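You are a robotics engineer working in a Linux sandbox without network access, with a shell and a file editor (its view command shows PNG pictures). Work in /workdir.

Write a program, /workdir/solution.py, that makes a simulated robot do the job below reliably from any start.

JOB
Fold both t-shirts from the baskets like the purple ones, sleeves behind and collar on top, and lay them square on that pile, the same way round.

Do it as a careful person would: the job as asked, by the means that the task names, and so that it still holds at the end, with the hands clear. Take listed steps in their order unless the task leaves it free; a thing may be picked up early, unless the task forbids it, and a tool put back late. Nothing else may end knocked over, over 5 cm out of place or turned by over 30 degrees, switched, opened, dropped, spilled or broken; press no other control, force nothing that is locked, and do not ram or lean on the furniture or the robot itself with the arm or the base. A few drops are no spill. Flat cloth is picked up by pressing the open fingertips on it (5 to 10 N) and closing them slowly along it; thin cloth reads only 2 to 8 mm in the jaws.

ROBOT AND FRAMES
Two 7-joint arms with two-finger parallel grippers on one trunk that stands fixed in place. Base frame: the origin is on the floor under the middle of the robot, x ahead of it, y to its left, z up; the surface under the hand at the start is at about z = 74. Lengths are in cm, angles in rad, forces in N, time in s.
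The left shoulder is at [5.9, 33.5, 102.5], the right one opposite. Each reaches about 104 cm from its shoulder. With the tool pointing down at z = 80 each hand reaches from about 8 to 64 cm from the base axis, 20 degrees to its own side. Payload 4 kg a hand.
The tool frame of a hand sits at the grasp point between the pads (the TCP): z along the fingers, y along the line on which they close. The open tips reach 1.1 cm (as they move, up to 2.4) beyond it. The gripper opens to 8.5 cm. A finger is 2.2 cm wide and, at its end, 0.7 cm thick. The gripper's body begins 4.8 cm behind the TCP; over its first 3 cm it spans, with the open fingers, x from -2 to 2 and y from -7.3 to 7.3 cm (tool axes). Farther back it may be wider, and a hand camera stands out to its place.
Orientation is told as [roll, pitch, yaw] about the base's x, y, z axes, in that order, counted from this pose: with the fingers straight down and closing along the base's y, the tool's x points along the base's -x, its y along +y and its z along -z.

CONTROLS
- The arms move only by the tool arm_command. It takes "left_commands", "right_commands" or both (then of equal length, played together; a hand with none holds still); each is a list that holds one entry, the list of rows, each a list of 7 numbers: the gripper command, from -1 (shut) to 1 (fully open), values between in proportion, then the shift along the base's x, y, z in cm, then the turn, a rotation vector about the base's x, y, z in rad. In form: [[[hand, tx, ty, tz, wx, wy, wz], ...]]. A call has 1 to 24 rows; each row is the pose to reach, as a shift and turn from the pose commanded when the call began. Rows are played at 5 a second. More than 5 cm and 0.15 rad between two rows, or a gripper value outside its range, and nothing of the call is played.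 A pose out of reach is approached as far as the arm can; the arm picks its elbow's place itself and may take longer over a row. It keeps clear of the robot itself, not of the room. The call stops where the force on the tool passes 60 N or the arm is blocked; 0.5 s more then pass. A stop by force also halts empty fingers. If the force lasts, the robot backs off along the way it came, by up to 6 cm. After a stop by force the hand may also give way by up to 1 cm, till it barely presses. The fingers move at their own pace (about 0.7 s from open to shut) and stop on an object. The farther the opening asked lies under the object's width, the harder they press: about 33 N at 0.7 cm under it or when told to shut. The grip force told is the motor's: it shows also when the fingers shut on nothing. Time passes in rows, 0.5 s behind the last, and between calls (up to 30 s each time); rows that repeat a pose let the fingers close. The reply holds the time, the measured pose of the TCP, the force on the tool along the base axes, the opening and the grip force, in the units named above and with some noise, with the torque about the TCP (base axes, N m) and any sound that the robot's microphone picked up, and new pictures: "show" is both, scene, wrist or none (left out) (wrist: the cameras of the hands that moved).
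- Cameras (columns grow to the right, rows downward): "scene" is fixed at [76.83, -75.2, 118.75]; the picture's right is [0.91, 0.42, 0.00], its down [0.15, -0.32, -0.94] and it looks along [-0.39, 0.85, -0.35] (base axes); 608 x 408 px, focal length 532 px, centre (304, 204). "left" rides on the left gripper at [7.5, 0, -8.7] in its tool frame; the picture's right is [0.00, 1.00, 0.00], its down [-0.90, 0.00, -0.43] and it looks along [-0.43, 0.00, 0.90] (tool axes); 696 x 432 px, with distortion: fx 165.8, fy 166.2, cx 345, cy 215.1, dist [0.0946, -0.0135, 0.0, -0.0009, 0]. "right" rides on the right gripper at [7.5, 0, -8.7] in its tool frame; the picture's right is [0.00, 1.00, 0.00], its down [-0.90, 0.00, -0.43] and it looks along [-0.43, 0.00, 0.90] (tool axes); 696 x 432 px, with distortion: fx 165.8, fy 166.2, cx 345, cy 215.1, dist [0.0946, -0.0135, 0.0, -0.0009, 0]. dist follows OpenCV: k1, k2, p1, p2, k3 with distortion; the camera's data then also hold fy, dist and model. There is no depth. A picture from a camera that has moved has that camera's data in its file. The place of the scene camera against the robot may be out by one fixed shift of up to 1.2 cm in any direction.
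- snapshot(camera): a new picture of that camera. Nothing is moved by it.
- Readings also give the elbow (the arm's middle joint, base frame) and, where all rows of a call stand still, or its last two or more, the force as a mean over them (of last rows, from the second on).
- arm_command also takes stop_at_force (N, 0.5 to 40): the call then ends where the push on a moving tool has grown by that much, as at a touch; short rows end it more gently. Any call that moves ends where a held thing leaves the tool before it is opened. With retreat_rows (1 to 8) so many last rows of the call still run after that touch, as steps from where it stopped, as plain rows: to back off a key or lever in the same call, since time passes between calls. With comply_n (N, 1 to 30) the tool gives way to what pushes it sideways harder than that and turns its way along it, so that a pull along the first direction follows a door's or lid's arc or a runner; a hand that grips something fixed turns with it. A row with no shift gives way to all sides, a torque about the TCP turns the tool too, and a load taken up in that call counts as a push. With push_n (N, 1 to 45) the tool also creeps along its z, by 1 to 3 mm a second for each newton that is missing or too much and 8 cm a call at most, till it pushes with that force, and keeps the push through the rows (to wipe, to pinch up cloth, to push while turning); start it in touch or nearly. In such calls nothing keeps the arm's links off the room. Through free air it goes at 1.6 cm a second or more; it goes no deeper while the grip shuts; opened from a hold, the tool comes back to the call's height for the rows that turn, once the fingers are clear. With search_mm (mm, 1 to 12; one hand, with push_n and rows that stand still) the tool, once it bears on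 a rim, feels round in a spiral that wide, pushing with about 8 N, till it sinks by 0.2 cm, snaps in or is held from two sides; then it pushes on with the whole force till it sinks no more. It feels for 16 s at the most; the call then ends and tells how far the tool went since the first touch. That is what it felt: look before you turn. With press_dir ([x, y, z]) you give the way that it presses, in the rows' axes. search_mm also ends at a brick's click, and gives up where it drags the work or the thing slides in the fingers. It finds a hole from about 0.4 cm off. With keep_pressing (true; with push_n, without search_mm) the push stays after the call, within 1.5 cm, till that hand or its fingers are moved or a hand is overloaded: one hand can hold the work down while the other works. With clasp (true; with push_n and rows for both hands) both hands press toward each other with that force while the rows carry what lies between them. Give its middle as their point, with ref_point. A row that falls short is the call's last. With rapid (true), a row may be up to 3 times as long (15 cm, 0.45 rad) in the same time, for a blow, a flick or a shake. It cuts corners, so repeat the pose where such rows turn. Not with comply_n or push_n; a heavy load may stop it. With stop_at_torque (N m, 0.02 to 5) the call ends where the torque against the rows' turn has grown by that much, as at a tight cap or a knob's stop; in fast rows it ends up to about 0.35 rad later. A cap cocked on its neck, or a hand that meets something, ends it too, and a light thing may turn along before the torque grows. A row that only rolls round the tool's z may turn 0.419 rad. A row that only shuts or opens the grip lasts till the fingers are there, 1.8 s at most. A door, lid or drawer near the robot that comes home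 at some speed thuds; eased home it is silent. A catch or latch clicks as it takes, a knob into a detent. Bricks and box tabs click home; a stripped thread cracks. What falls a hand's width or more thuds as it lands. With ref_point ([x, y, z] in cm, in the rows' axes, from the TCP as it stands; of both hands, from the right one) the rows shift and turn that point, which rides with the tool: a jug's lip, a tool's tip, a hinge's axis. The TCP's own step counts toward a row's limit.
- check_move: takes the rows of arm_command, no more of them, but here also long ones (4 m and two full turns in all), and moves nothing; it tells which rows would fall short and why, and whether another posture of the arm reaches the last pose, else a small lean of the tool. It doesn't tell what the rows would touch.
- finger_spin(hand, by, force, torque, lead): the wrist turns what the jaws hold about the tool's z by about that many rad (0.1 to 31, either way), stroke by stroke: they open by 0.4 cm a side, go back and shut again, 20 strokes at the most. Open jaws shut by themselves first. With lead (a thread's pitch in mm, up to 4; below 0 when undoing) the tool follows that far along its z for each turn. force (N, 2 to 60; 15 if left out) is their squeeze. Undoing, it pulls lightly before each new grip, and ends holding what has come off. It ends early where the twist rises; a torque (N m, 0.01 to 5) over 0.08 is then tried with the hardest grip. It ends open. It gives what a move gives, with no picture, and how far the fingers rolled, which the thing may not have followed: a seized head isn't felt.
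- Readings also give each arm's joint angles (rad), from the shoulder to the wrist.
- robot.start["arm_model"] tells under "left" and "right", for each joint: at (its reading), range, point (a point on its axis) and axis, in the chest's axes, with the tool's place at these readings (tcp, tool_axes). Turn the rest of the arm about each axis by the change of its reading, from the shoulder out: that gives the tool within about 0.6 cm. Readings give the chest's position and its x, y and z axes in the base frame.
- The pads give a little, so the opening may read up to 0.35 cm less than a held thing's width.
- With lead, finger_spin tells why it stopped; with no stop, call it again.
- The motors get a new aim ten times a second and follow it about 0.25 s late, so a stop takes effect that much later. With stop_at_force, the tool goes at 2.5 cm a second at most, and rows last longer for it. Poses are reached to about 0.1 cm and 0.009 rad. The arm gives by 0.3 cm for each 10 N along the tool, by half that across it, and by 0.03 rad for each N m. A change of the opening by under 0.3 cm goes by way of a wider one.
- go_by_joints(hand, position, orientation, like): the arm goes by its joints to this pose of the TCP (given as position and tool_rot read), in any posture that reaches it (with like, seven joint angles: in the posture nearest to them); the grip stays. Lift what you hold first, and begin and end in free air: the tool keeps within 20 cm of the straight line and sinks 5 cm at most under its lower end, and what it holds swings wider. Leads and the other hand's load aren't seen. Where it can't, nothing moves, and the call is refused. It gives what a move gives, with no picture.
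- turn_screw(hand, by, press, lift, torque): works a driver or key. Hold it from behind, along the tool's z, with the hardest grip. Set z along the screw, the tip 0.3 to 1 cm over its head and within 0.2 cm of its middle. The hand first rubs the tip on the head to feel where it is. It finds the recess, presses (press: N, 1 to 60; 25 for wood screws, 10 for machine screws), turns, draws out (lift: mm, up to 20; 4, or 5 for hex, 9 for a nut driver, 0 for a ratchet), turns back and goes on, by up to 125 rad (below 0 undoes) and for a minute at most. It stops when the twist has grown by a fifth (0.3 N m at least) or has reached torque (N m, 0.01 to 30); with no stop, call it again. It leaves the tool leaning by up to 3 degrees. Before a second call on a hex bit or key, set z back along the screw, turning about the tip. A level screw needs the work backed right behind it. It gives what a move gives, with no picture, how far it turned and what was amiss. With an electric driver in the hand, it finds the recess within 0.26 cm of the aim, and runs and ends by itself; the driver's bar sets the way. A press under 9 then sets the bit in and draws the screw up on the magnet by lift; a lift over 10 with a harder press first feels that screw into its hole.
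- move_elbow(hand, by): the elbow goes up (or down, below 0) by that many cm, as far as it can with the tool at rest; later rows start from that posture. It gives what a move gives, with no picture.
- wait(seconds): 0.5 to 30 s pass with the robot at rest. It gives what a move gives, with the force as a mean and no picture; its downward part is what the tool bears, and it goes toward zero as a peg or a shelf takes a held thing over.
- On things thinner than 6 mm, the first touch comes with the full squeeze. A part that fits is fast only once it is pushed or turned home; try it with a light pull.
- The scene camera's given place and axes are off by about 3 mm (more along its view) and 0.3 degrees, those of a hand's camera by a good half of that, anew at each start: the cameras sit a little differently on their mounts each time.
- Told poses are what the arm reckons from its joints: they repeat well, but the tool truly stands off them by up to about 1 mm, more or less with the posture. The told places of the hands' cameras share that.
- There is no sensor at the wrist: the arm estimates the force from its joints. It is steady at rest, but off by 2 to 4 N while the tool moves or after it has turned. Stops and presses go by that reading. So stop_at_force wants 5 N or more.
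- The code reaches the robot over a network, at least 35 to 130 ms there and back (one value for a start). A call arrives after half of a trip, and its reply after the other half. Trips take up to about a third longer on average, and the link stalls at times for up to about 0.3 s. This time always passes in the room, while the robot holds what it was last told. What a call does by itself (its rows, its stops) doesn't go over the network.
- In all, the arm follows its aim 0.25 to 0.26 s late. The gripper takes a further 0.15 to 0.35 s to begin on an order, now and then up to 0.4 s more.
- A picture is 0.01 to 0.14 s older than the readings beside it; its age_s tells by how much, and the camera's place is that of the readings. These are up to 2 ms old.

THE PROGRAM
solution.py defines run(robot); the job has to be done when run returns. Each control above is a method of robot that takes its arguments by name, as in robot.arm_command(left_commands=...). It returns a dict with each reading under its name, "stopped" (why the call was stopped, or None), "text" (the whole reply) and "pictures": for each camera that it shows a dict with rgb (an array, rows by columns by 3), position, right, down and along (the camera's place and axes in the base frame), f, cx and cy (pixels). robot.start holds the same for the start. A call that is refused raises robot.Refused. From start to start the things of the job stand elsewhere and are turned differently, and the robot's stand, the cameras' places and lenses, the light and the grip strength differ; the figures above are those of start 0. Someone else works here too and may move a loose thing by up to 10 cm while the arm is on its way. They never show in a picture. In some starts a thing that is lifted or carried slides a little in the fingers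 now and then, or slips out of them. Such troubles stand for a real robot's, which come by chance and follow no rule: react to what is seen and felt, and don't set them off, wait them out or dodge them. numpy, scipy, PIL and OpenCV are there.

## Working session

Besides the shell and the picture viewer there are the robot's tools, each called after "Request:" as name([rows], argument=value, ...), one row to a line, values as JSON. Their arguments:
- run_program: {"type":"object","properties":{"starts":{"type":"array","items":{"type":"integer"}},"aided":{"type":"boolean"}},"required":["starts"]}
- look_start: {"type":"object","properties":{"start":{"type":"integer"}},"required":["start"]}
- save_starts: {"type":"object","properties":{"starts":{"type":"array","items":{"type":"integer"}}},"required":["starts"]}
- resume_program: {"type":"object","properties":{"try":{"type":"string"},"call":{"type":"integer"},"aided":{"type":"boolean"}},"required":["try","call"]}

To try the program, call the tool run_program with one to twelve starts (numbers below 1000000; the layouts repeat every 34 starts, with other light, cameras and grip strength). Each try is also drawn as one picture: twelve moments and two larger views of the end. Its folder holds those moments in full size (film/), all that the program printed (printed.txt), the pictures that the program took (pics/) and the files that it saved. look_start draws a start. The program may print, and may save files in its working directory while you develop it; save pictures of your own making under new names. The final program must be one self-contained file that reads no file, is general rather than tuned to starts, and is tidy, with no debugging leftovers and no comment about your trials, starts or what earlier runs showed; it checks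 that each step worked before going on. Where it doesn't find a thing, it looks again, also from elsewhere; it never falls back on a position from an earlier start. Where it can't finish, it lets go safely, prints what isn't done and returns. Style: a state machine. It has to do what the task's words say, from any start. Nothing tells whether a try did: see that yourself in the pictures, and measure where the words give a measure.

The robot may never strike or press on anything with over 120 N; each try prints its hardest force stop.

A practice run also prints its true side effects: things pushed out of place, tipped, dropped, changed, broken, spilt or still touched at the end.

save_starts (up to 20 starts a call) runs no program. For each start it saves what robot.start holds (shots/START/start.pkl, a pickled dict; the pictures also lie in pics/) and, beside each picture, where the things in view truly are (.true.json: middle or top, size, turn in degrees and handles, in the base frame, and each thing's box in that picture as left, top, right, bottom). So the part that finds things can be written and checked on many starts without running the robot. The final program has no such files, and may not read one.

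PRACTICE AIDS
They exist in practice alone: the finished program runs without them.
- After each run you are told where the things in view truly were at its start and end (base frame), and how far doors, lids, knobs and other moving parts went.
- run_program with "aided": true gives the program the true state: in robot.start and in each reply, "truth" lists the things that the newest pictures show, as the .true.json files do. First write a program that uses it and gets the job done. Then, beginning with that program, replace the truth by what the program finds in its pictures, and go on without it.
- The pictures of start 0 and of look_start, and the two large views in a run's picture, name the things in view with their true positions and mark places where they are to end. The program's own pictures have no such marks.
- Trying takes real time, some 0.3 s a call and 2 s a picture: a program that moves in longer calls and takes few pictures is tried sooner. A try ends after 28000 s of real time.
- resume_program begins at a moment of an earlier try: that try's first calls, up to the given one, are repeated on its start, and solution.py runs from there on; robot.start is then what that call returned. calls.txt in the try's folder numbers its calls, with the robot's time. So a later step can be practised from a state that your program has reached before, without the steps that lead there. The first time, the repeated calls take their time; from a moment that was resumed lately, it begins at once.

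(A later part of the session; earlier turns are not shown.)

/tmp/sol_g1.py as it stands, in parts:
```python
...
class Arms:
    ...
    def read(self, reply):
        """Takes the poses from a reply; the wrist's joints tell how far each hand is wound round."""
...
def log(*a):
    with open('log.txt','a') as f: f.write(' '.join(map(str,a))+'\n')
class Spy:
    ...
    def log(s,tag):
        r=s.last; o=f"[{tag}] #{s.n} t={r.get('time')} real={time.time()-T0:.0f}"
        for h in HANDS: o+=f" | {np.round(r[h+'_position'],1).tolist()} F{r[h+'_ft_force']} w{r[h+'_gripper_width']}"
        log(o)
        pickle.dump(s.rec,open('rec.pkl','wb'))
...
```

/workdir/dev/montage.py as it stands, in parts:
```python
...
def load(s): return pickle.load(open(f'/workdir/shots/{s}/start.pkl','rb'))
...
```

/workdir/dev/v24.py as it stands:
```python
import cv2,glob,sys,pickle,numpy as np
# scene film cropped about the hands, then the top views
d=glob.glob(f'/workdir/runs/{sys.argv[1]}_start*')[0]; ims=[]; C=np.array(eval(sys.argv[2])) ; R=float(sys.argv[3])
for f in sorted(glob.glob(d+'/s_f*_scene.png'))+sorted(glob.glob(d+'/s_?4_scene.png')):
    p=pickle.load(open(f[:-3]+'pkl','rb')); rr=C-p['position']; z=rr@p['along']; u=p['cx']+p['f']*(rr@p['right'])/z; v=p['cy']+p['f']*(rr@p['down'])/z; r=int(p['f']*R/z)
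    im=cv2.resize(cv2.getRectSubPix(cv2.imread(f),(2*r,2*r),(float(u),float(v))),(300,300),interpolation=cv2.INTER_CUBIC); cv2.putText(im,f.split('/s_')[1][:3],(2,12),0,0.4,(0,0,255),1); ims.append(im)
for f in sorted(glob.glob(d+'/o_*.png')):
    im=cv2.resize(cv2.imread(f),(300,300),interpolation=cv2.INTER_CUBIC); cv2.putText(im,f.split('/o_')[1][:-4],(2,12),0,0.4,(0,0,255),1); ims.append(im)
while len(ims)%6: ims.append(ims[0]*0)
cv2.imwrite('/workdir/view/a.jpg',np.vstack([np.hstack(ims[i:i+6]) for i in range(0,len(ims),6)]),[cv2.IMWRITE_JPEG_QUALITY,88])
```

```bash
cd /workdir; cut -c1-330 runs/019_start480/log.txt | grep -v "^   ->"; python dev/v24.py 019 "(58,10,88)" 26
```

```text
start keys ['left_position', 'pictures', 'arm_model']
[look] #0 t=195.1 real=3 | [43.0, 7.0, 111.2] F[-0.7, 0.1, -1.8] w8.47 | [42.9, -15.1, 111.2] F[-0.3, 0.1, 1.1] w8.52
   seen 1 c[52.8 -4.3] area 765 rect [42.8 17.8] a-0.4 c[53.1 -4.3] over 0.9 print False | top 77.8 open 0.51 neck [31.9, -5.1, 74.2] own [[73.6, -2.3, 75.9], [73.8, -6.9, 75.8], [44.2, -7.4, 76.9], [41.5, -0.7, 75.7]]
[fold_across] #3 t=196.3 real=11 | [43.0, 6.6, 111.2] F[0.0, 0.3, -0.4] w8.47 | [43.1, -15.3, 111.2] F[-1.0, -0.4, 0.3] w8.52
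  travel 36.92311289924648
   grips {'left': [73, 1, 74, 0, -18, 90, 3], 'right': [73, -9, 74, 0, 3, -90, 3]} end {'left': [36, 1, 77, 13, -19, 84, 0], 'right': [36, -9, 77, 29, -7, -90, 0]}
[see_package] #9 t=212.8 real=167 | [35.8, 1.7, 86.8] F[0.5, -0.5, 0.2] w3.53 | [35.1, -8.9, 86.1] F[-1.3, -1.0, -0.8] w3.55
   seen 2 c[43.5 -4.4] area 394 rect [21.4 18.3] a1.0 c[43.4 -4.4] over 0.9 print False | top 78.0 open 0.28 neck [32.8, -5.4, 74.2] own [[35.3, -1.4, 74.6], [34.2, -6.2, 74.4], [44.5, -7.8, 76.1], [42.2, -1.0, 75.5]]
[see_pile] #12 t=216.4 real=183 | [36.4, 6.8, 103.2] F[0.4, -1.5, -0.4] w8.52 | [39.1, -15.2, 103.7] F[0.6, 0.0, 0.2] w8.52
[stack] #15 t=220.5 real=193 | [43.2, 39.6, 106.3] F[-1.6, -0.3, 0.5] w8.52 | [42.5, 9.4, 105.9] F[-0.9, -0.9, 0.0] w8.52
   grips {'left': [53, 0, 75, 0, 6, 91, 4], 'right': [53, -8, 75, -1, 39, -89, 4]} end {'left': [60, 39, 80, 35, 6, 93, 0], 'right': [61, 31, 80, 43, 47, -67, 0]}
     film 1 [0.72, 0.65] [[43.1, 3.1, 75.7], [43.1, -7.8, 74.4], [44.5, -8.1, 82.8], [43.9, -1.1, 79.8]]
     film 2 [0.67, 0.6] [[53.3, 12.8, 85.9], [53.9, 1.9, 83.6], [54.3, 2.2, 91.8], [53.0, 8.5, 89.7]]
     film 3 [0.67, 0.6] [[73.9, 32.0, 85.5], [75.0, 22.5, 83.8], [74.5, 22.1, 92.0], [72.7, 28.0, 89.5]]
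     film 4 [0.67, 0.6] [[83.6, 41.2, 79.4], [84.8, 32.2, 78.3], [84.3, 31.9, 86.5], [82.1, 37.4, 83.6]]
     film 5 [0.67, 0.6] [[78.3, 42.3, 78.8], [80.8, 31.8, 78.4], [73.3, 31.6, 79.1], [74.6, 38.3, 79.1]]
     film 6 [0.67, 0.6] [[76.0, 42.5, 78.9], [78.7, 31.9, 78.7], [71.3, 31.6, 79.1], [72.5, 38.3, 79.1]]
[check_stack] #32 t=249.3 real=579 | [56.5, 38.6, 89.6] F[0.1, -0.9, -0.4] w3.48 | [56.6, 29.1, 88.7] F[1.1, -2.5, -1.6] w3.48
   seen 3 c[69.7 35.8] area 420 rect [22.5 18.7] a1.4 c[69.4 35.9] over 1.3 print True | top 81.5 open 0.3 neck [81.4, 35.6, 77.7] own [[76.1, 42.5, 78.9], [78.7, 31.9, 78.6], [71.3, 31.6, 79.1], [72.6, 38.3, 79.1]]
   TRUTH [{'name': 'yellow t-shirt', 'centre': [69.2, 35.4, 79.5], 'corners': [[58.4, 43.5, 80.1], [60.4, 26.3, 80.1], [81.7, 26.6, 78.2], [80.1, 44.3, 78.4]], 'top_z': 81.5, 'own_corners': [[76.1, 42.5, 78.9], [78.7, 31.9, 78.6], [71.3, 31.6, 79.1], [72.6, 38.3, 79.1]], 'lies_open': 0.3, 'neck': [81.4, 35.6, 77.7]}, {'name': 'f
[end] #37 t=266.7 real=607 | [63.6, 42.8, 107.5] F[-1.0, 0.0, 1.1] w8.52 | [55.7, 17.4, 106.6] F[-0.5, -1.5, -0.7] w8.52
```

View /workdir/view/a.jpg

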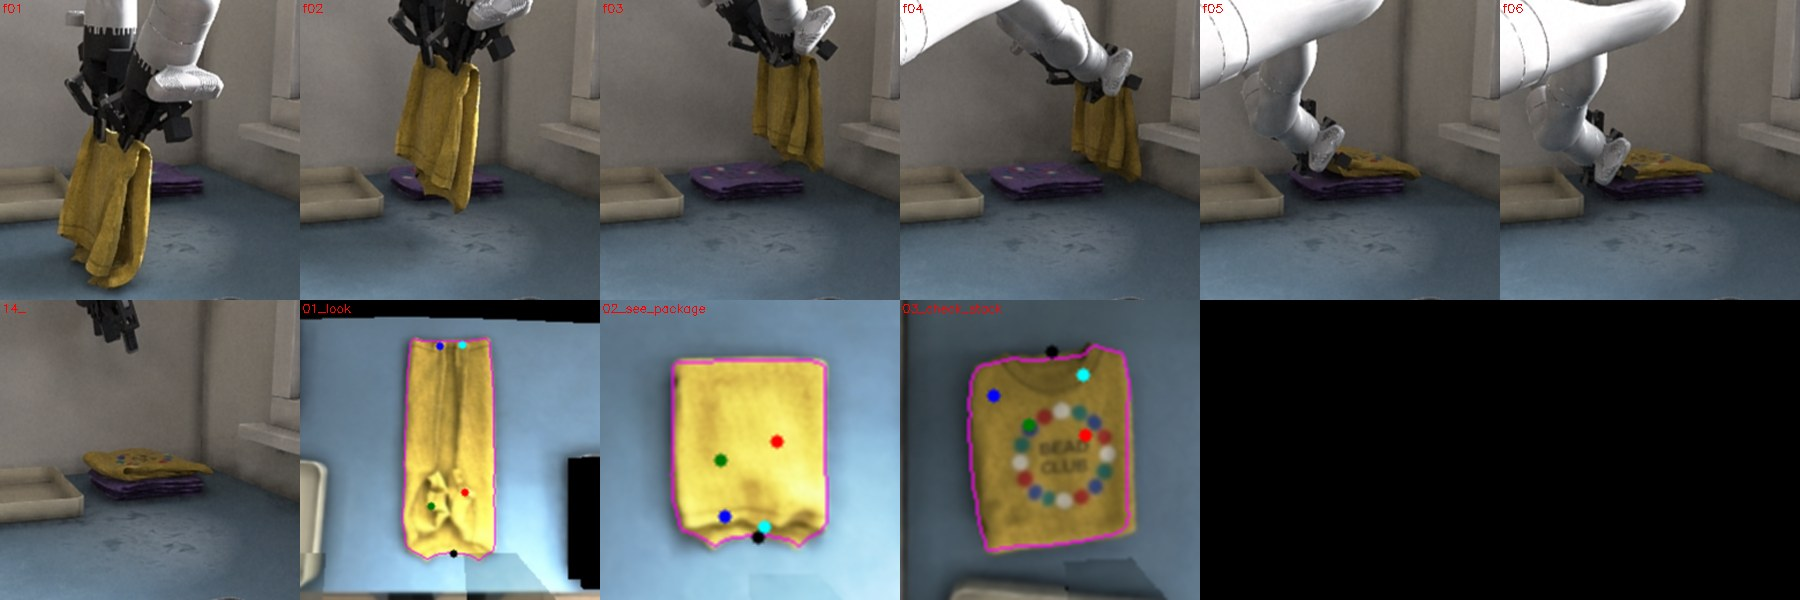

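```bash
cd /workdir; for s in 476 485 508; do grep -B3 "shut on nothing" runs/017_start$s/log.txt | cut -c1-200; done; python - <<'EOF'
import cv2,glob,re,pickle,numpy as np
ims=[]
for s in (476,485,508):
    d=f'/workdir/runs/017_start{s}'; L=open(d+'/log.txt').read().split('\n'); i=[k for k,l in enumerate(L) if 'shut on nothing' in l][0]
    g=eval(L[i-1].split('grips')[1].split(' end')[0]); k=int(L[i-3].split()[1]); o,c,sh,out,t,b=pickle.load(open(d+'/b_%02d.pkl'%k,'rb'))
    m=re.search(r'c\[\s*(\S+)\s+(\S+)\s*\]',L[i-3]); C=np.array([float(m[1]),float(m[2])])
    im=cv2.imread(glob.glob(d+'/o_%02d*'%k)[0]); R=im.shape[0]/2; im=cv2.resize(im,(600,600),interpolation=cv2.INTER_CUBIC); f=300/R/0.25
    for q in g.values():
        for sg in (1,-1):
            p=np.array(q[:2])+sg*1.5*np.array([-np.sin(np.radians(q[5])),np.cos(np.radians(q[5]))]); cv2.circle(im,(int(300-(p[1]-C[1])*f),int(300-(p[0]-C[0])*f)),4,(255,255,255),-1)
    ims.append(im)
cv2.imwrite('view/a.jpg',np.hstack(ims))
EOF
```

```text
   seen 10 c[64.2 13.9] area 576 rect [41.4 13.9] a-35.0 c[64.6 13.5] over 4.4 print False | top 78.2 open 0.38 neck [48.0, 28.7, 75.3]
[lay_by_two_ends] #143 t=309.6 real=3375 | [53.9, 26.4, 111.2] F[0.2, 2.4, 0.5] w8.53 | [54.0, 4.4, 111.2] F[-1.5, 0.2, -0.3] w8.48
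   grips {'left': [46, 28, 74, 0, 0, -42, 3], 'right': [78, -1, 74, 9, 19, 65, 3]} end {'left': [46, 36, 80, 0, 0, -89, 0], 'right': [46, -5, 80, 0, 0, 18, 0]}
TROUBLE lay_by_two_ends Trouble('the fingers shut on nothing') [[46, 29, 81, 0, 0, -42, 4], [78, -1, 81, 9, 19, 65, 4]]
   seen 10 c[65.1 -5. ] area 538 rect [35.  14.5] a-35.8 c[64.4 -4.3] over 7.6 print False | top 79.1 open 0.36 neck [62.5, -4.2, 75.3]
[lay_by_two_ends] #120 t=262.1 real=3226 | [53.9, 6.8, 111.2] F[-0.1, 0.0, -0.3] w8.5 | [53.8, -15.2, 111.2] F[1.7, 1.2, -2.4] w8.5
   grips {'left': [45, 10, 74, 0, 0, -31, 3], 'right': [76, -19, 74, 1, -3, -61, 3]} end {'left': [46, 16, 80, 0, 0, -77, 0], 'right': [46, -25, 80, 0, 0, -107, 0]}
TROUBLE lay_by_two_ends Trouble('the fingers shut on nothing') [[45, 10, 81, 0, 0, -30, 4], [76, -19, 81, 4, -2, -61, 4]]
   seen 10 c[69.7 16.4] area 600 rect [40.7 14.5] a-40.5 c[70.2 15.5] over 4.9 print False | top 78.5 open 0.42 neck [53.4, 30.5, 75.1]
[lay_by_two_ends] #183 t=386.1 real=3497 | [59.2, 27.9, 111.2] F[-1.2, 1.4, 0.7] w8.51 | [56.5, 2.6, 110.9] F[0.3, -1.8, -0.2] w8.51
   grips {'left': [51, 30, 74, 0, 0, -46, 3], 'right': [82, 1, 74, 15, 23, 57, 3]} end {'left': [51, 37, 80, 0, 0, -91, 0], 'right': [52, -4, 80, 0, 0, 12, 0]}
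TROUBLE lay_by_two_ends Trouble('the fingers shut on nothing') [[51, 31, 81, 0, 0, -46, 4], [82, 1, 81, 18, 23, 57, 4]]
```

View /workdir/view/a.jpg

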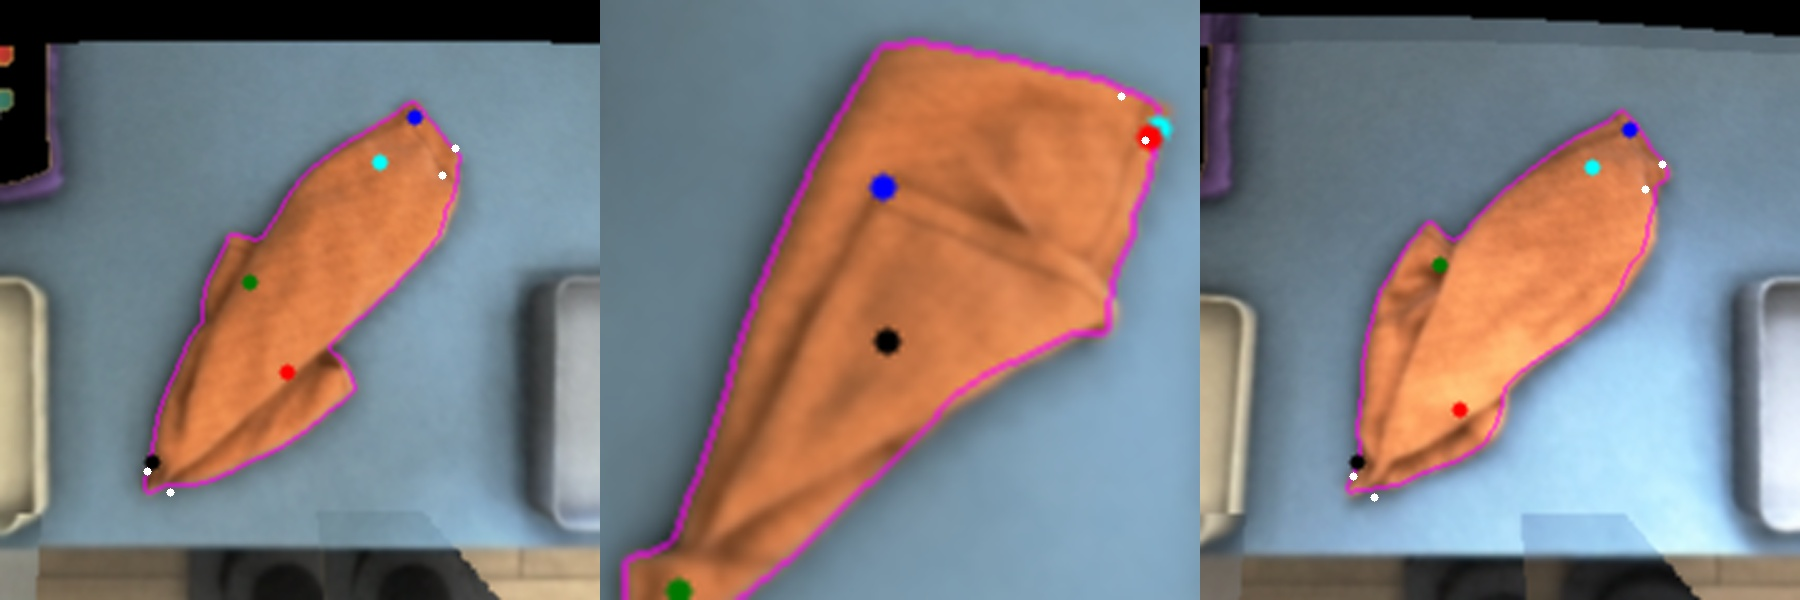

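```bash
cd /workdir; wc -l src/*; cat src/p0_head.py; cat src/p2_arms.py
```

```text
   91 src/p0_head.py
  315 src/p1_vision.py
  306 src/p2_arms.py
  628 src/p3_job.py
 1340 total
"""Folds the two t-shirts from the baskets and lays them on the purple pile.

Each shirt is drawn out of its basket, spread face down between the baskets with its collar toward
the robot, folded in from both sides and once across, and turned over onto the pile with both hands.
The right-hand basket is slid aside for room, and the pile is slid within reach of both hands; both
are put back. Lengths are in cm and angles in degrees, in the robot's base frame.
"""
from dataclasses import dataclass, replace
from itertools import permutations

import cv2
import numpy as np
from scipy.spatial.transform import Rotation

HANDS = ("left", "right")
SIDE = {"left": 1.0, "right": -1.0}
OTHER = {"left": "right", "right": "left"}

TABLE, TABLE_DEPTH = 74.0, 70.0
BASKET_SIZE, BASKET_TOP = (23.5, 28.0), 78.0
PILE_SIZE, PILE_TOP = (22.9, 18.9), 78.2
SHIRT_WIDTH, SHIRT_LENGTH, FOLDED_HEIGHT = 31.5, 43.0, 3.0


class Trouble(Exception):
    """A step did not go as it should have."""


# ---------------------------------------------------------------- plane geometry

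def vec(*values):
    return np.array(values, float)


def length(v):
    return np.linalg.norm(v, axis=-1)


def unit(v):
    return v / np.maximum(length(v), 1e-9)[..., None]


def heading(v):
    return np.degrees(np.arctan2(v[..., 1], v[..., 0]))


def towards(angle):
    return np.stack([np.cos(np.radians(angle)), np.sin(np.radians(angle))], -1)


def wrap(angle, period=360.0):
    return (angle + period / 2) % period - period / 2


def rotated(points, angle):
    return points[..., :1] * towards(angle) + points[..., 1:2] * towards(angle + 90)


def combinations(*axes):
    return np.stack(np.meshgrid(*axes, indexing="ij"), -1).reshape(-1, len(axes)).astype(float)


@dataclass(frozen=True)
class Box:
    """An upright block on the table. Its own first axis points along angle."""
    centre: np.ndarray
    angle: float = 0.0
    size: tuple = (0.0, 0.0)
    top: float = TABLE

    def local(self, points):
        return rotated(points[..., :2] - self.centre, -self.angle)

    def point(self, along, across):
        return self.centre + rotated(vec(along, across), self.angle)

    def corners(self):
        return self.centre + rotated(combinations((-0.5, 0.5), (-0.5, 0.5)) * self.size, self.angle)

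    def distance(self, points):
        """How far points of the plane or of space lie outside the block; below zero inside it."""
        beyond = np.abs(self.local(points)) - np.divide(self.size, 2)
        beyond = np.concatenate([beyond, points[..., 2:] - self.top], -1)
        return length(np.maximum(beyond, 0)) + np.minimum(beyond.max(-1), 0)

    def walls(self):
        (long, wide), thickness = self.size, 0.6
        ends = [(self.point(side * (long - thickness) / 2, 0), (thickness, wide)) for side in (-1, 1)]
        flanks = [(self.point(0, side * (wide - thickness) / 2), (long, thickness)) for side in (-1, 1)]
        return [replace(self, centre=centre, size=size) for centre, size in ends + flanks]


# ---------------------------------------------------------------- hand poses
# A pose is a row of seven numbers: the place of the shut fingertips (3), the way and angle by which the
# fingers point away from straight down (2), the yaw, and the opening. At yaw 0 the camera is on the
# side away from the robot and the jaws close along y.

PLACE, TILT, YAW, WIDTH = slice(0, 3), slice(3, 5), 5, 6
UPRIGHT = np.array([1, 1, 1, 0, 0, 1, 1])
OPEN, TIP_BEYOND_TCP, PAD_HALF_WIDTH = 8.5, 2.4, 1.1
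UPPER_ARM, FOREARM, WRIST_TO_TIP, ELBOW_ROOM = 42.1, 31.4, 33.4, 8.5
CAMERA = vec(7.5, 0, -11.1)
DOWN, TOLD_ZERO = np.diag([1.0, -1.0, -1.0]), np.diag([-1.0, 1.0, -1.0])

# Balls that fill a hand: toward the camera, sideways, share of the opening added to that, behind the tip, radius.
FINGER_BALLS = np.array([(0, 0.3, 0.5, 0.9, 0.8), (0, 0.6, 0.5, 3.0, 1.1), (1.1, 0.8, 0.5, 4.8, 0.9),
                         (-1.1, 0.8, 0.5, 4.8, 0.9), (0, 2.5, 0.5, 5.2, 0.8), (0, 4.0, 0.35, 7.0, 0.8),
                         (0, 5.4, 0.12, 8.8, 0.9)])
BODY_BALLS = np.array([(0, 0, 0, 13.0, 3.8), (0, 0, 0, 19.0, 4.2), (0, 0, 0, 26.0, 4.7),
                       (0, 0, 0, WRIST_TO_TIP, 4.9), (7.5, 0, 0, 11.8, 2.4)])
HAND_BALLS = np.vstack([FINGER_BALLS, FINGER_BALLS * (1, -1, -1, 1, 1), BODY_BALLS])
BALL_RADII = np.concatenate([HAND_BALLS[:, 4], np.full(7, 4.9)])
BULKY, ELBOW = np.r_[6, 13:len(BALL_RADII)], len(HAND_BALLS) + 3


def pose(xy, z, yaw=0.0, width=0.0, tilt=(0.0, 0.0)):
    return vec(xy[0], xy[1], z, tilt[0], tilt[1], yaw, width)


def changed(q, shift=(0.0, 0.0), rise=0.0, z=None, width=None, turn=0.0):
    q = q + vec(*shift, rise, 0, 0, turn, 0)
    q[..., TILT] = rotated(q[..., TILT], turn)
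    q[..., 2] = q[..., 2] if z is None else z
    q[..., WIDTH] = q[..., WIDTH] if width is None else width
    return q


def swing(tilt):
    return Rotation.from_rotvec(np.stack([tilt[..., 1], -tilt[..., 0], 0 * tilt[..., 0]], -1), degrees=True)


def tool_axes(q):
    spin = Rotation.from_rotvec(q[..., YAW, None] * vec(0, 0, 1), degrees=True)
    return (swing(q[..., TILT]) * spin).as_matrix() @ DOWN


def oriented(q, axes):
    """The pose with these tool axes, its yaw kept within half a turn of what it was."""
    along = axes[:, 2]
    tilt = unit(along[:2]) * np.degrees(np.arctan2(length(along[:2]), -along[2]))
    yaw = heading(swing(tilt).inv().apply(axes[:, 0]))
    return pose(q, q[2], q[YAW] + wrap(yaw - q[YAW]), q[WIDTH], tilt)


def pitched(q, way, angle):
    """The pose swung about a level axis so that the fingers point further toward a direction."""
    return oriented(q, swing(way * angle).as_matrix() @ tool_axes(q))


def variations(q, tilts, turns, costs):
    poses = np.tile(q, (len(tilts), 1))
    poses[:, TILT] += tilts
    poses[:, YAW] += turns
    return poses, costs


def free_options(q):
    """Ways to have the fingertips at a place in the air, and how far each strays from the wished pose."""
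    angle, way, turn = combinations(np.r_[0:30:3, 30:110:5], np.arange(0, 360, 15), (0, -25, 25, -50, 50)).T
    return variations(q, angle[:, None] * towards(way), turn, angle + 1.2 * np.abs(turn))


def pinch_options(xy, z, yaw, width, lean=0.0, twist_cost=0.8):
    """Ways to stand on a place with the jaws level; lean is the wished tilt toward yaw."""
    twist, flip, extra, askew = combinations(np.arange(-90, 91, 10), (0, 180, -180), np.arange(-63, 64, 3), (0, -6, 6)).T
    tilts = extra[:, None] * towards(yaw + twist) + askew[:, None] * towards(yaw + twist + 90)
    costs = np.abs(extra - lean) + twist_cost * np.abs(twist) + 2.5 * np.abs(askew) + 0.06 * np.abs(yaw + flip)
    poses, costs = variations(pose(xy, z, yaw, width), tilts, twist + flip, costs)
    poses[:, 2] += PAD_HALF_WIDTH * np.sin(np.radians(length(tilts)))
    return poses, costs


def view_options(xy, z, height=47.0):
    """Ways to have a hand's camera look down on a place, with the place clear of the fingers in the picture."""
    ahead, aside, lower = combinations(np.arange(-12, 61, 4), np.arange(-40, 41, 5), (0, 6, 12)).T
    slant = np.column_stack([ahead, aside])
    poses, costs = variations(pose(xy, z + height, 0, OPEN, (9, 0)), slant, 0, length(slant) + 1.2 * lower)
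    poses[:, :2] -= ((height - lower) * np.tan(np.radians(length(slant))))[:, None] * unit(slant)
    poses[:, PLACE] -= tool_axes(poses) @ CAMERA + lower[:, None] * vec(0, 0, 1)
    return poses, costs


def foresee_elbow(model, joints, rows):
    """The elbow's place in the chest's axes after each of some rows, as the arm follows them by least joint motion."""
    points, axes, places, first = np.array(model["point"]), unit(np.array(model["axis"])), [], None
    for row in np.repeat(rows, 3, 0):
        turn, shift, chain = np.eye(3), np.zeros(3), []
        for point, axis, spin in zip(points, axes, Rotation.from_rotvec(axes * (joints - model["at"])[:, None]).as_matrix()):
            chain.append((turn @ point + shift, turn @ axis))
            turn, shift = turn @ spin, shift + turn @ (point - spin @ point)
        (pivots, hinges), tcp = np.swapaxes(chain, 0, 1), turn @ model["tcp"] + shift
        first = first or (tcp, turn)
        twist = Rotation.from_rotvec(row[4:]) * Rotation.from_matrix(first[1] @ turn.T)
        jacobian = np.vstack([np.cross(hinges, tcp - pivots).T, 30 * hinges.T])
        error = np.concatenate([first[0] + row[1:4] - tcp, 30 * twist.as_rotvec()])
        joints = joints + jacobian.T @ np.linalg.solve(jacobian @ jacobian.T + 0.5 * np.eye(6), error)
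        places.append(pivots[3])
    return np.array(places[2::3])


class Arms:
    """Chooses poses that are within reach and clear of things, and moves the hands through them."""

    def __init__(self, robot):
        self.robot, start = robot, robot.start
        chest = vec(*start["chest position"])
        self.shoulder = {hand: chest + start["arm_model"][hand]["point"][1] for hand in HANDS}
        self.trunk = [Box(chest[:2], 0.0, (6, 6), 300.0)] + [Box(at[:2], 0.0, (11, 11), at[2] + 6) for at in self.shoulder.values()]
        self.wall, self.obstacles, self.at = np.inf, [], {hand: pose((0, 0), 0, width=OPEN) for hand in HANDS}
        self.read(start)

    def bearing(self, hand, point):
        return heading(point[..., :2] - self.shoulder[hand][:2])

    def read(self, reply):
        """Takes the poses from a reply; the wrist's joints tell how far each hand is wound round."""
        self.reply = reply
        for hand in HANDS:
            axes = Rotation.from_euler("xyz", reply[hand + "_tool_rot"]).as_matrix() @ TOLD_ZERO
            tip = reply[hand + "_position"] + TIP_BEYOND_TCP * axes[:, 2]
            twist, bend, roll = reply[hand + "_joint angles"][4:]
            yaw = self.bearing(hand, tip) - SIDE[hand] * np.degrees(roll + twist * np.cos(bend))
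            self.at[hand] = oriented(pose(tip, tip[2], yaw, self.at[hand][WIDTH]), axes)

    def holds(self, hand):
        return self.at[hand][WIDTH] == 0 and self.reply[hand + "_gripper_width"] > 0.08

    def posture(self, hand, poses):
        """For each pose: the centres of the balls that fill the arm, elbow up, and how far it overstrains it."""
        axes, shoulder = tool_axes(poses), self.shoulder[hand]
        ahead, aside, share, behind = HAND_BALLS[:, :4].T
        local = np.stack(np.broadcast_arrays(ahead, aside + share * poses[:, WIDTH, None], -behind), -1)
        balls = poses[:, None, PLACE] + local @ axes.transpose(0, 2, 1)
        wrist = poses[:, PLACE] - WRIST_TO_TIP * axes[..., 2] - shoulder
        span, out = length(wrist), length(wrist[:, :2])
        cosine = (span ** 2 + UPPER_ARM ** 2 - FOREARM ** 2) / (2 * span * UPPER_ARM)
        slope = np.arctan2(wrist[:, 2], out) + np.arccos(np.clip(cosine, -1, 1))
        elbow = UPPER_ARM * np.column_stack([np.cos(slope)[:, None] * unit(wrist[:, :2]), np.sin(slope)])
        links = [elbow * part for part in (0.4, 0.6, 0.8, 1.0)] + [elbow + (wrist - elbow) * part for part in (0.25, 0.5, 0.75)]
        bend = np.arccos(np.clip((unit(wrist - elbow) * axes[..., 2]).sum(-1), -1, 1))
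        roll = np.abs(poses[:, YAW] - self.bearing(hand, poses))
        excess = [span - 71.3, 0.02 * (span - 66.0), 32.0 - span, 6 * (slope - 1.43), 30 * (bend - 1.85), 0.2 * (roll - 150)]
        return np.concatenate([balls, shoulder + np.stack(links, 1)], 1), np.maximum(excess, 0).sum(0)

    def hindrance(self, hand, poses):
        balls, strain = self.posture(hand, poses)
        clearance = (balls[..., 2] - BALL_RADII - TABLE + 0.9).clip(max=1.0)
        for box in self.trunk + self.obstacles:
            near = box.distance(balls[0, 0, :2]) < 45
            clearance = np.minimum(clearance, box.distance(balls) - BALL_RADII) if near else clearance
        return balls, 50 * strain + (10 * (1.0 - clearance) + 30 * np.maximum(-clearance, 0)).sum(-1)

    @staticmethod
    def crowding(balls, others):
        gaps = length(balls[:, BULKY, None] - others[BULKY]) - BALL_RADII[BULKY, None] - BALL_RADII[BULKY]
        least = gaps.min((1, 2))
        return 6 * np.maximum(6.0 - least, 0) + 40 * np.maximum(3.0 - least, 0)

    def choose(self, options, others=None):
        """The best of each hand's (poses, costs), and what they cost together."""
        balls, costs, picked = {}, {}, {}
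        for hand in HANDS:
            poses, wish = options.get(hand, ((others or self.at)[hand][None], 0.0))
            balls[hand], hindrance = self.hindrance(hand, poses)
            costs[hand] = wish + hindrance * (hand in options)
            picked[hand] = costs[hand].argmin()
        for share in (0.3, 1.0, 1.0):
            for hand in options:
                worthy = np.argsort(costs[hand])[:1200]
                crowding = self.crowding(balls[hand][worthy], balls[OTHER[hand]][picked[OTHER[hand]]])
                picked[hand] = worthy[(costs[hand][worthy] + share * crowding).argmin()]
        total = sum(costs[hand][picked[hand]] for hand in HANDS)
        total += self.crowding(balls["left"][[picked["left"]]], balls["right"][picked["right"]])[0]
        return {hand: options[hand][0][picked[hand]] for hand in options}, total

    def eased(self, wishes):
        """Poses in the air, tilted and turned from the wished ones only as far as reach and room demand."""
        poses, cost = self.choose({hand: (q[None], 0.0) for hand, q in wishes.items()})
        return poses if cost < 3 else self.choose({hand: free_options(q) for hand, q in wishes.items()})[0]

    def row(self, hand, q):
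        (old, new), axes = (self.at[hand], q), tool_axes(np.array([self.at[hand], q]))
        shift = new[PLACE] - old[PLACE] - TIP_BEYOND_TCP * (axes[1, :, 2] - axes[0, :, 2])
        turn = Rotation.from_matrix(axes[1] @ axes[0].T).as_rotvec()
        return [float(value) for value in (np.clip(2 * q[WIDTH] / OPEN - 1, -1, 1), *shift, *turn)]

    def commands(self, stations):
        return {hand + "_commands": [[self.row(hand, station[hand]) for station in stations]] for hand in stations[0]}

    def rows_along(self, path, step, turn_step, least):
        """The stations of a path cut into rows; each comes with the number of stations passed by then."""
        rows, here = [], self.at
        for index, there in enumerate(path):
            count = least
            for hand in there:
                turns = Rotation.from_matrix(tool_axes(np.linspace(here[hand], there[hand], 7)))
                turn = 6 * (turns[1:] * turns[:-1].inv()).magnitude().max()
                count = max(count, int(np.ceil(max(length(there[hand][PLACE] - here[hand][PLACE]) / step, turn / turn_step))))
            for k in range(1, count + 1):
                rows.append(({hand: here[hand] + (q - here[hand]) * k / count for hand, q in there.items()}, index + (k == count)))
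            here = there
        return rows

    def rows_clear_of_wall(self, stations):
        """How many of these rows can be played before the left elbow comes too near the wall."""
        if "left" not in stations[0]:
            return len(stations)
        rows = np.array([self.row("left", station["left"]) for station in stations])
        elbows = foresee_elbow(self.robot.start["arm_model"]["left"], np.array(self.reply["left_joint angles"]), rows)
        too_near = elbows[:, 1] > max(self.wall - ELBOW_ROOM, self.reply["left_elbow"][1] + 0.6)
        return too_near.argmax() if too_near.any() else len(stations)

    def move(self, path, step=4.4, least_rows=1, **options):
        """Moves through a list of stations, each a pose for the same hand or hands."""
        while path:
            stations, passed = zip(*self.rows_along(path, step, 0.14, least_rows)[:24])
            count = self.rows_clear_of_wall(stations)
            if count < min(len(stations), 3):
                self.read(self.robot.move_elbow(hand="left", by=15))
                count = self.rows_clear_of_wall(stations)
            if count == 0:
                raise Trouble("the left elbow would meet the wall")
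            reply, last = self.robot.arm_command(**self.commands(stations[:count]), show="none", **options), stations[count - 1]
            self.at.update({hand: q.copy() for hand, q in last.items()})
            self.read(reply)
            if reply["stopped"]:
                raise Trouble(reply["stopped"])
            if max(length(self.at[hand][PLACE] - q[PLACE]) for hand, q in last.items()) > (6.0 if "push_n" in options else 1.5):
                raise Trouble("a hand fell short of its pose")
            path = path[passed[count - 1]:]

    def can_follow(self, path):
        stations = [station for station, _ in self.rows_along(path, 100.0, 1.5, 1)][:24]
        try:
            return "short" not in self.robot.check_move(**self.commands(stations))["text"]
        except self.robot.Refused:
            return True

    def plan(self, choices, route):
        """Of several sets of options, the best poses for which the robot can follow the route; and its paths."""
        ranked, first = [self.choose(options) for options in choices], None
        for _ in range(6):
            index = int(np.argmin([cost for _, cost in ranked]))
            picked = ranked[index][0]
            paths = route(picked)
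            first = first or (picked, paths)
            if self.can_follow(sum(paths, [])):
                return picked, paths
            choices[index] = {hand: (poses, costs + 80 * (length(poses[:, 3:6] - picked[hand][3:6]) < 16))
                              for hand, (poses, costs) in choices[index].items()}
            ranked[index] = self.choose(choices[index])
        return first

    def suited(self, hand, options, *moves):
        """Options, charged also for how they would fare after each of some moves (shift, turn)."""
        poses, costs = options
        worthy = np.argsort(costs + self.hindrance(hand, poses)[1])[:2500]
        poses, costs = poses[worthy], costs[worthy]
        return poses, costs + sum(self.hindrance(hand, changed(poses, shift, turn=turn))[1] for shift, turn in moves)

    def windable(self, hand, options, xy, turn):
        """Options, charged where the wrist could not go on to turn that far on the way to a place."""
        poses, costs = options
        return poses, costs + 5 * np.maximum(np.abs(poses[:, YAW] + turn - self.bearing(hand, xy)) - 125, 0)

    def lifted(self, poses, height):
        return self.eased({hand: changed(q, z=max(q[2], height)) for hand, q in poses.items()})

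    def through(self, start, wishes):
        """A path in the air from a station through wished ones, eased at every 14 cm or 40 degrees."""
        path = [start]
        for wish in wishes:
            here, there = path[-1], self.eased(wish)
            legs = max(np.ceil(max(length((q - here[hand])[PLACE]) / 14, length((q - here[hand])[3:6]) / 40)) for hand, q in there.items())
            path += [self.eased({hand: here[hand] + (q - here[hand]) * k / legs for hand, q in there.items()}) for k in range(1, int(legs))]
            path.append(there)
        return path[1:]

    def way_to(self, goals, height):
        """A path from where the hands are to their goals, by way of a safe height."""
        lifted = lambda poses: {hand: changed(poses[hand], z=max(poses[hand][2], height)) for hand in goals}
        low = lambda poses: min(poses[hand][2] for hand in goals) < height - 1
        return self.through(self.at, [lifted(self.at)] * int(low(self.at)) + [lifted(goals)]) + [goals] * int(low(goals))

    def straighten(self, hand):
        """Brings back up an elbow that has drifted to the side."""
        q = self.at[hand]
        elbow = self.posture(hand, q[None])[0][0, ELBOW]
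        if length(elbow - self.reply[hand + "_elbow"]) > 4.0 or abs(self.reply[hand + "_joint angles"][2]) > 0.7:
            way = self.bearing(hand, q[PLACE] - WRIST_TO_TIP * tool_axes(q)[:, 2])
            like = np.radians([-SIDE[hand] * way, 30, 0, 85, 0, 70, SIDE[hand] * wrap(way - q[YAW])])
            self.read(self.robot.go_by_joints(hand=hand, position=self.reply[hand + "_position"],
                                              orientation=self.reply[hand + "_tool_rot"], like=like.tolist()))

    def pictures(self, hands=HANDS):
        return [self.robot.snapshot(camera=hand)["pictures"][hand] for hand in hands]
```

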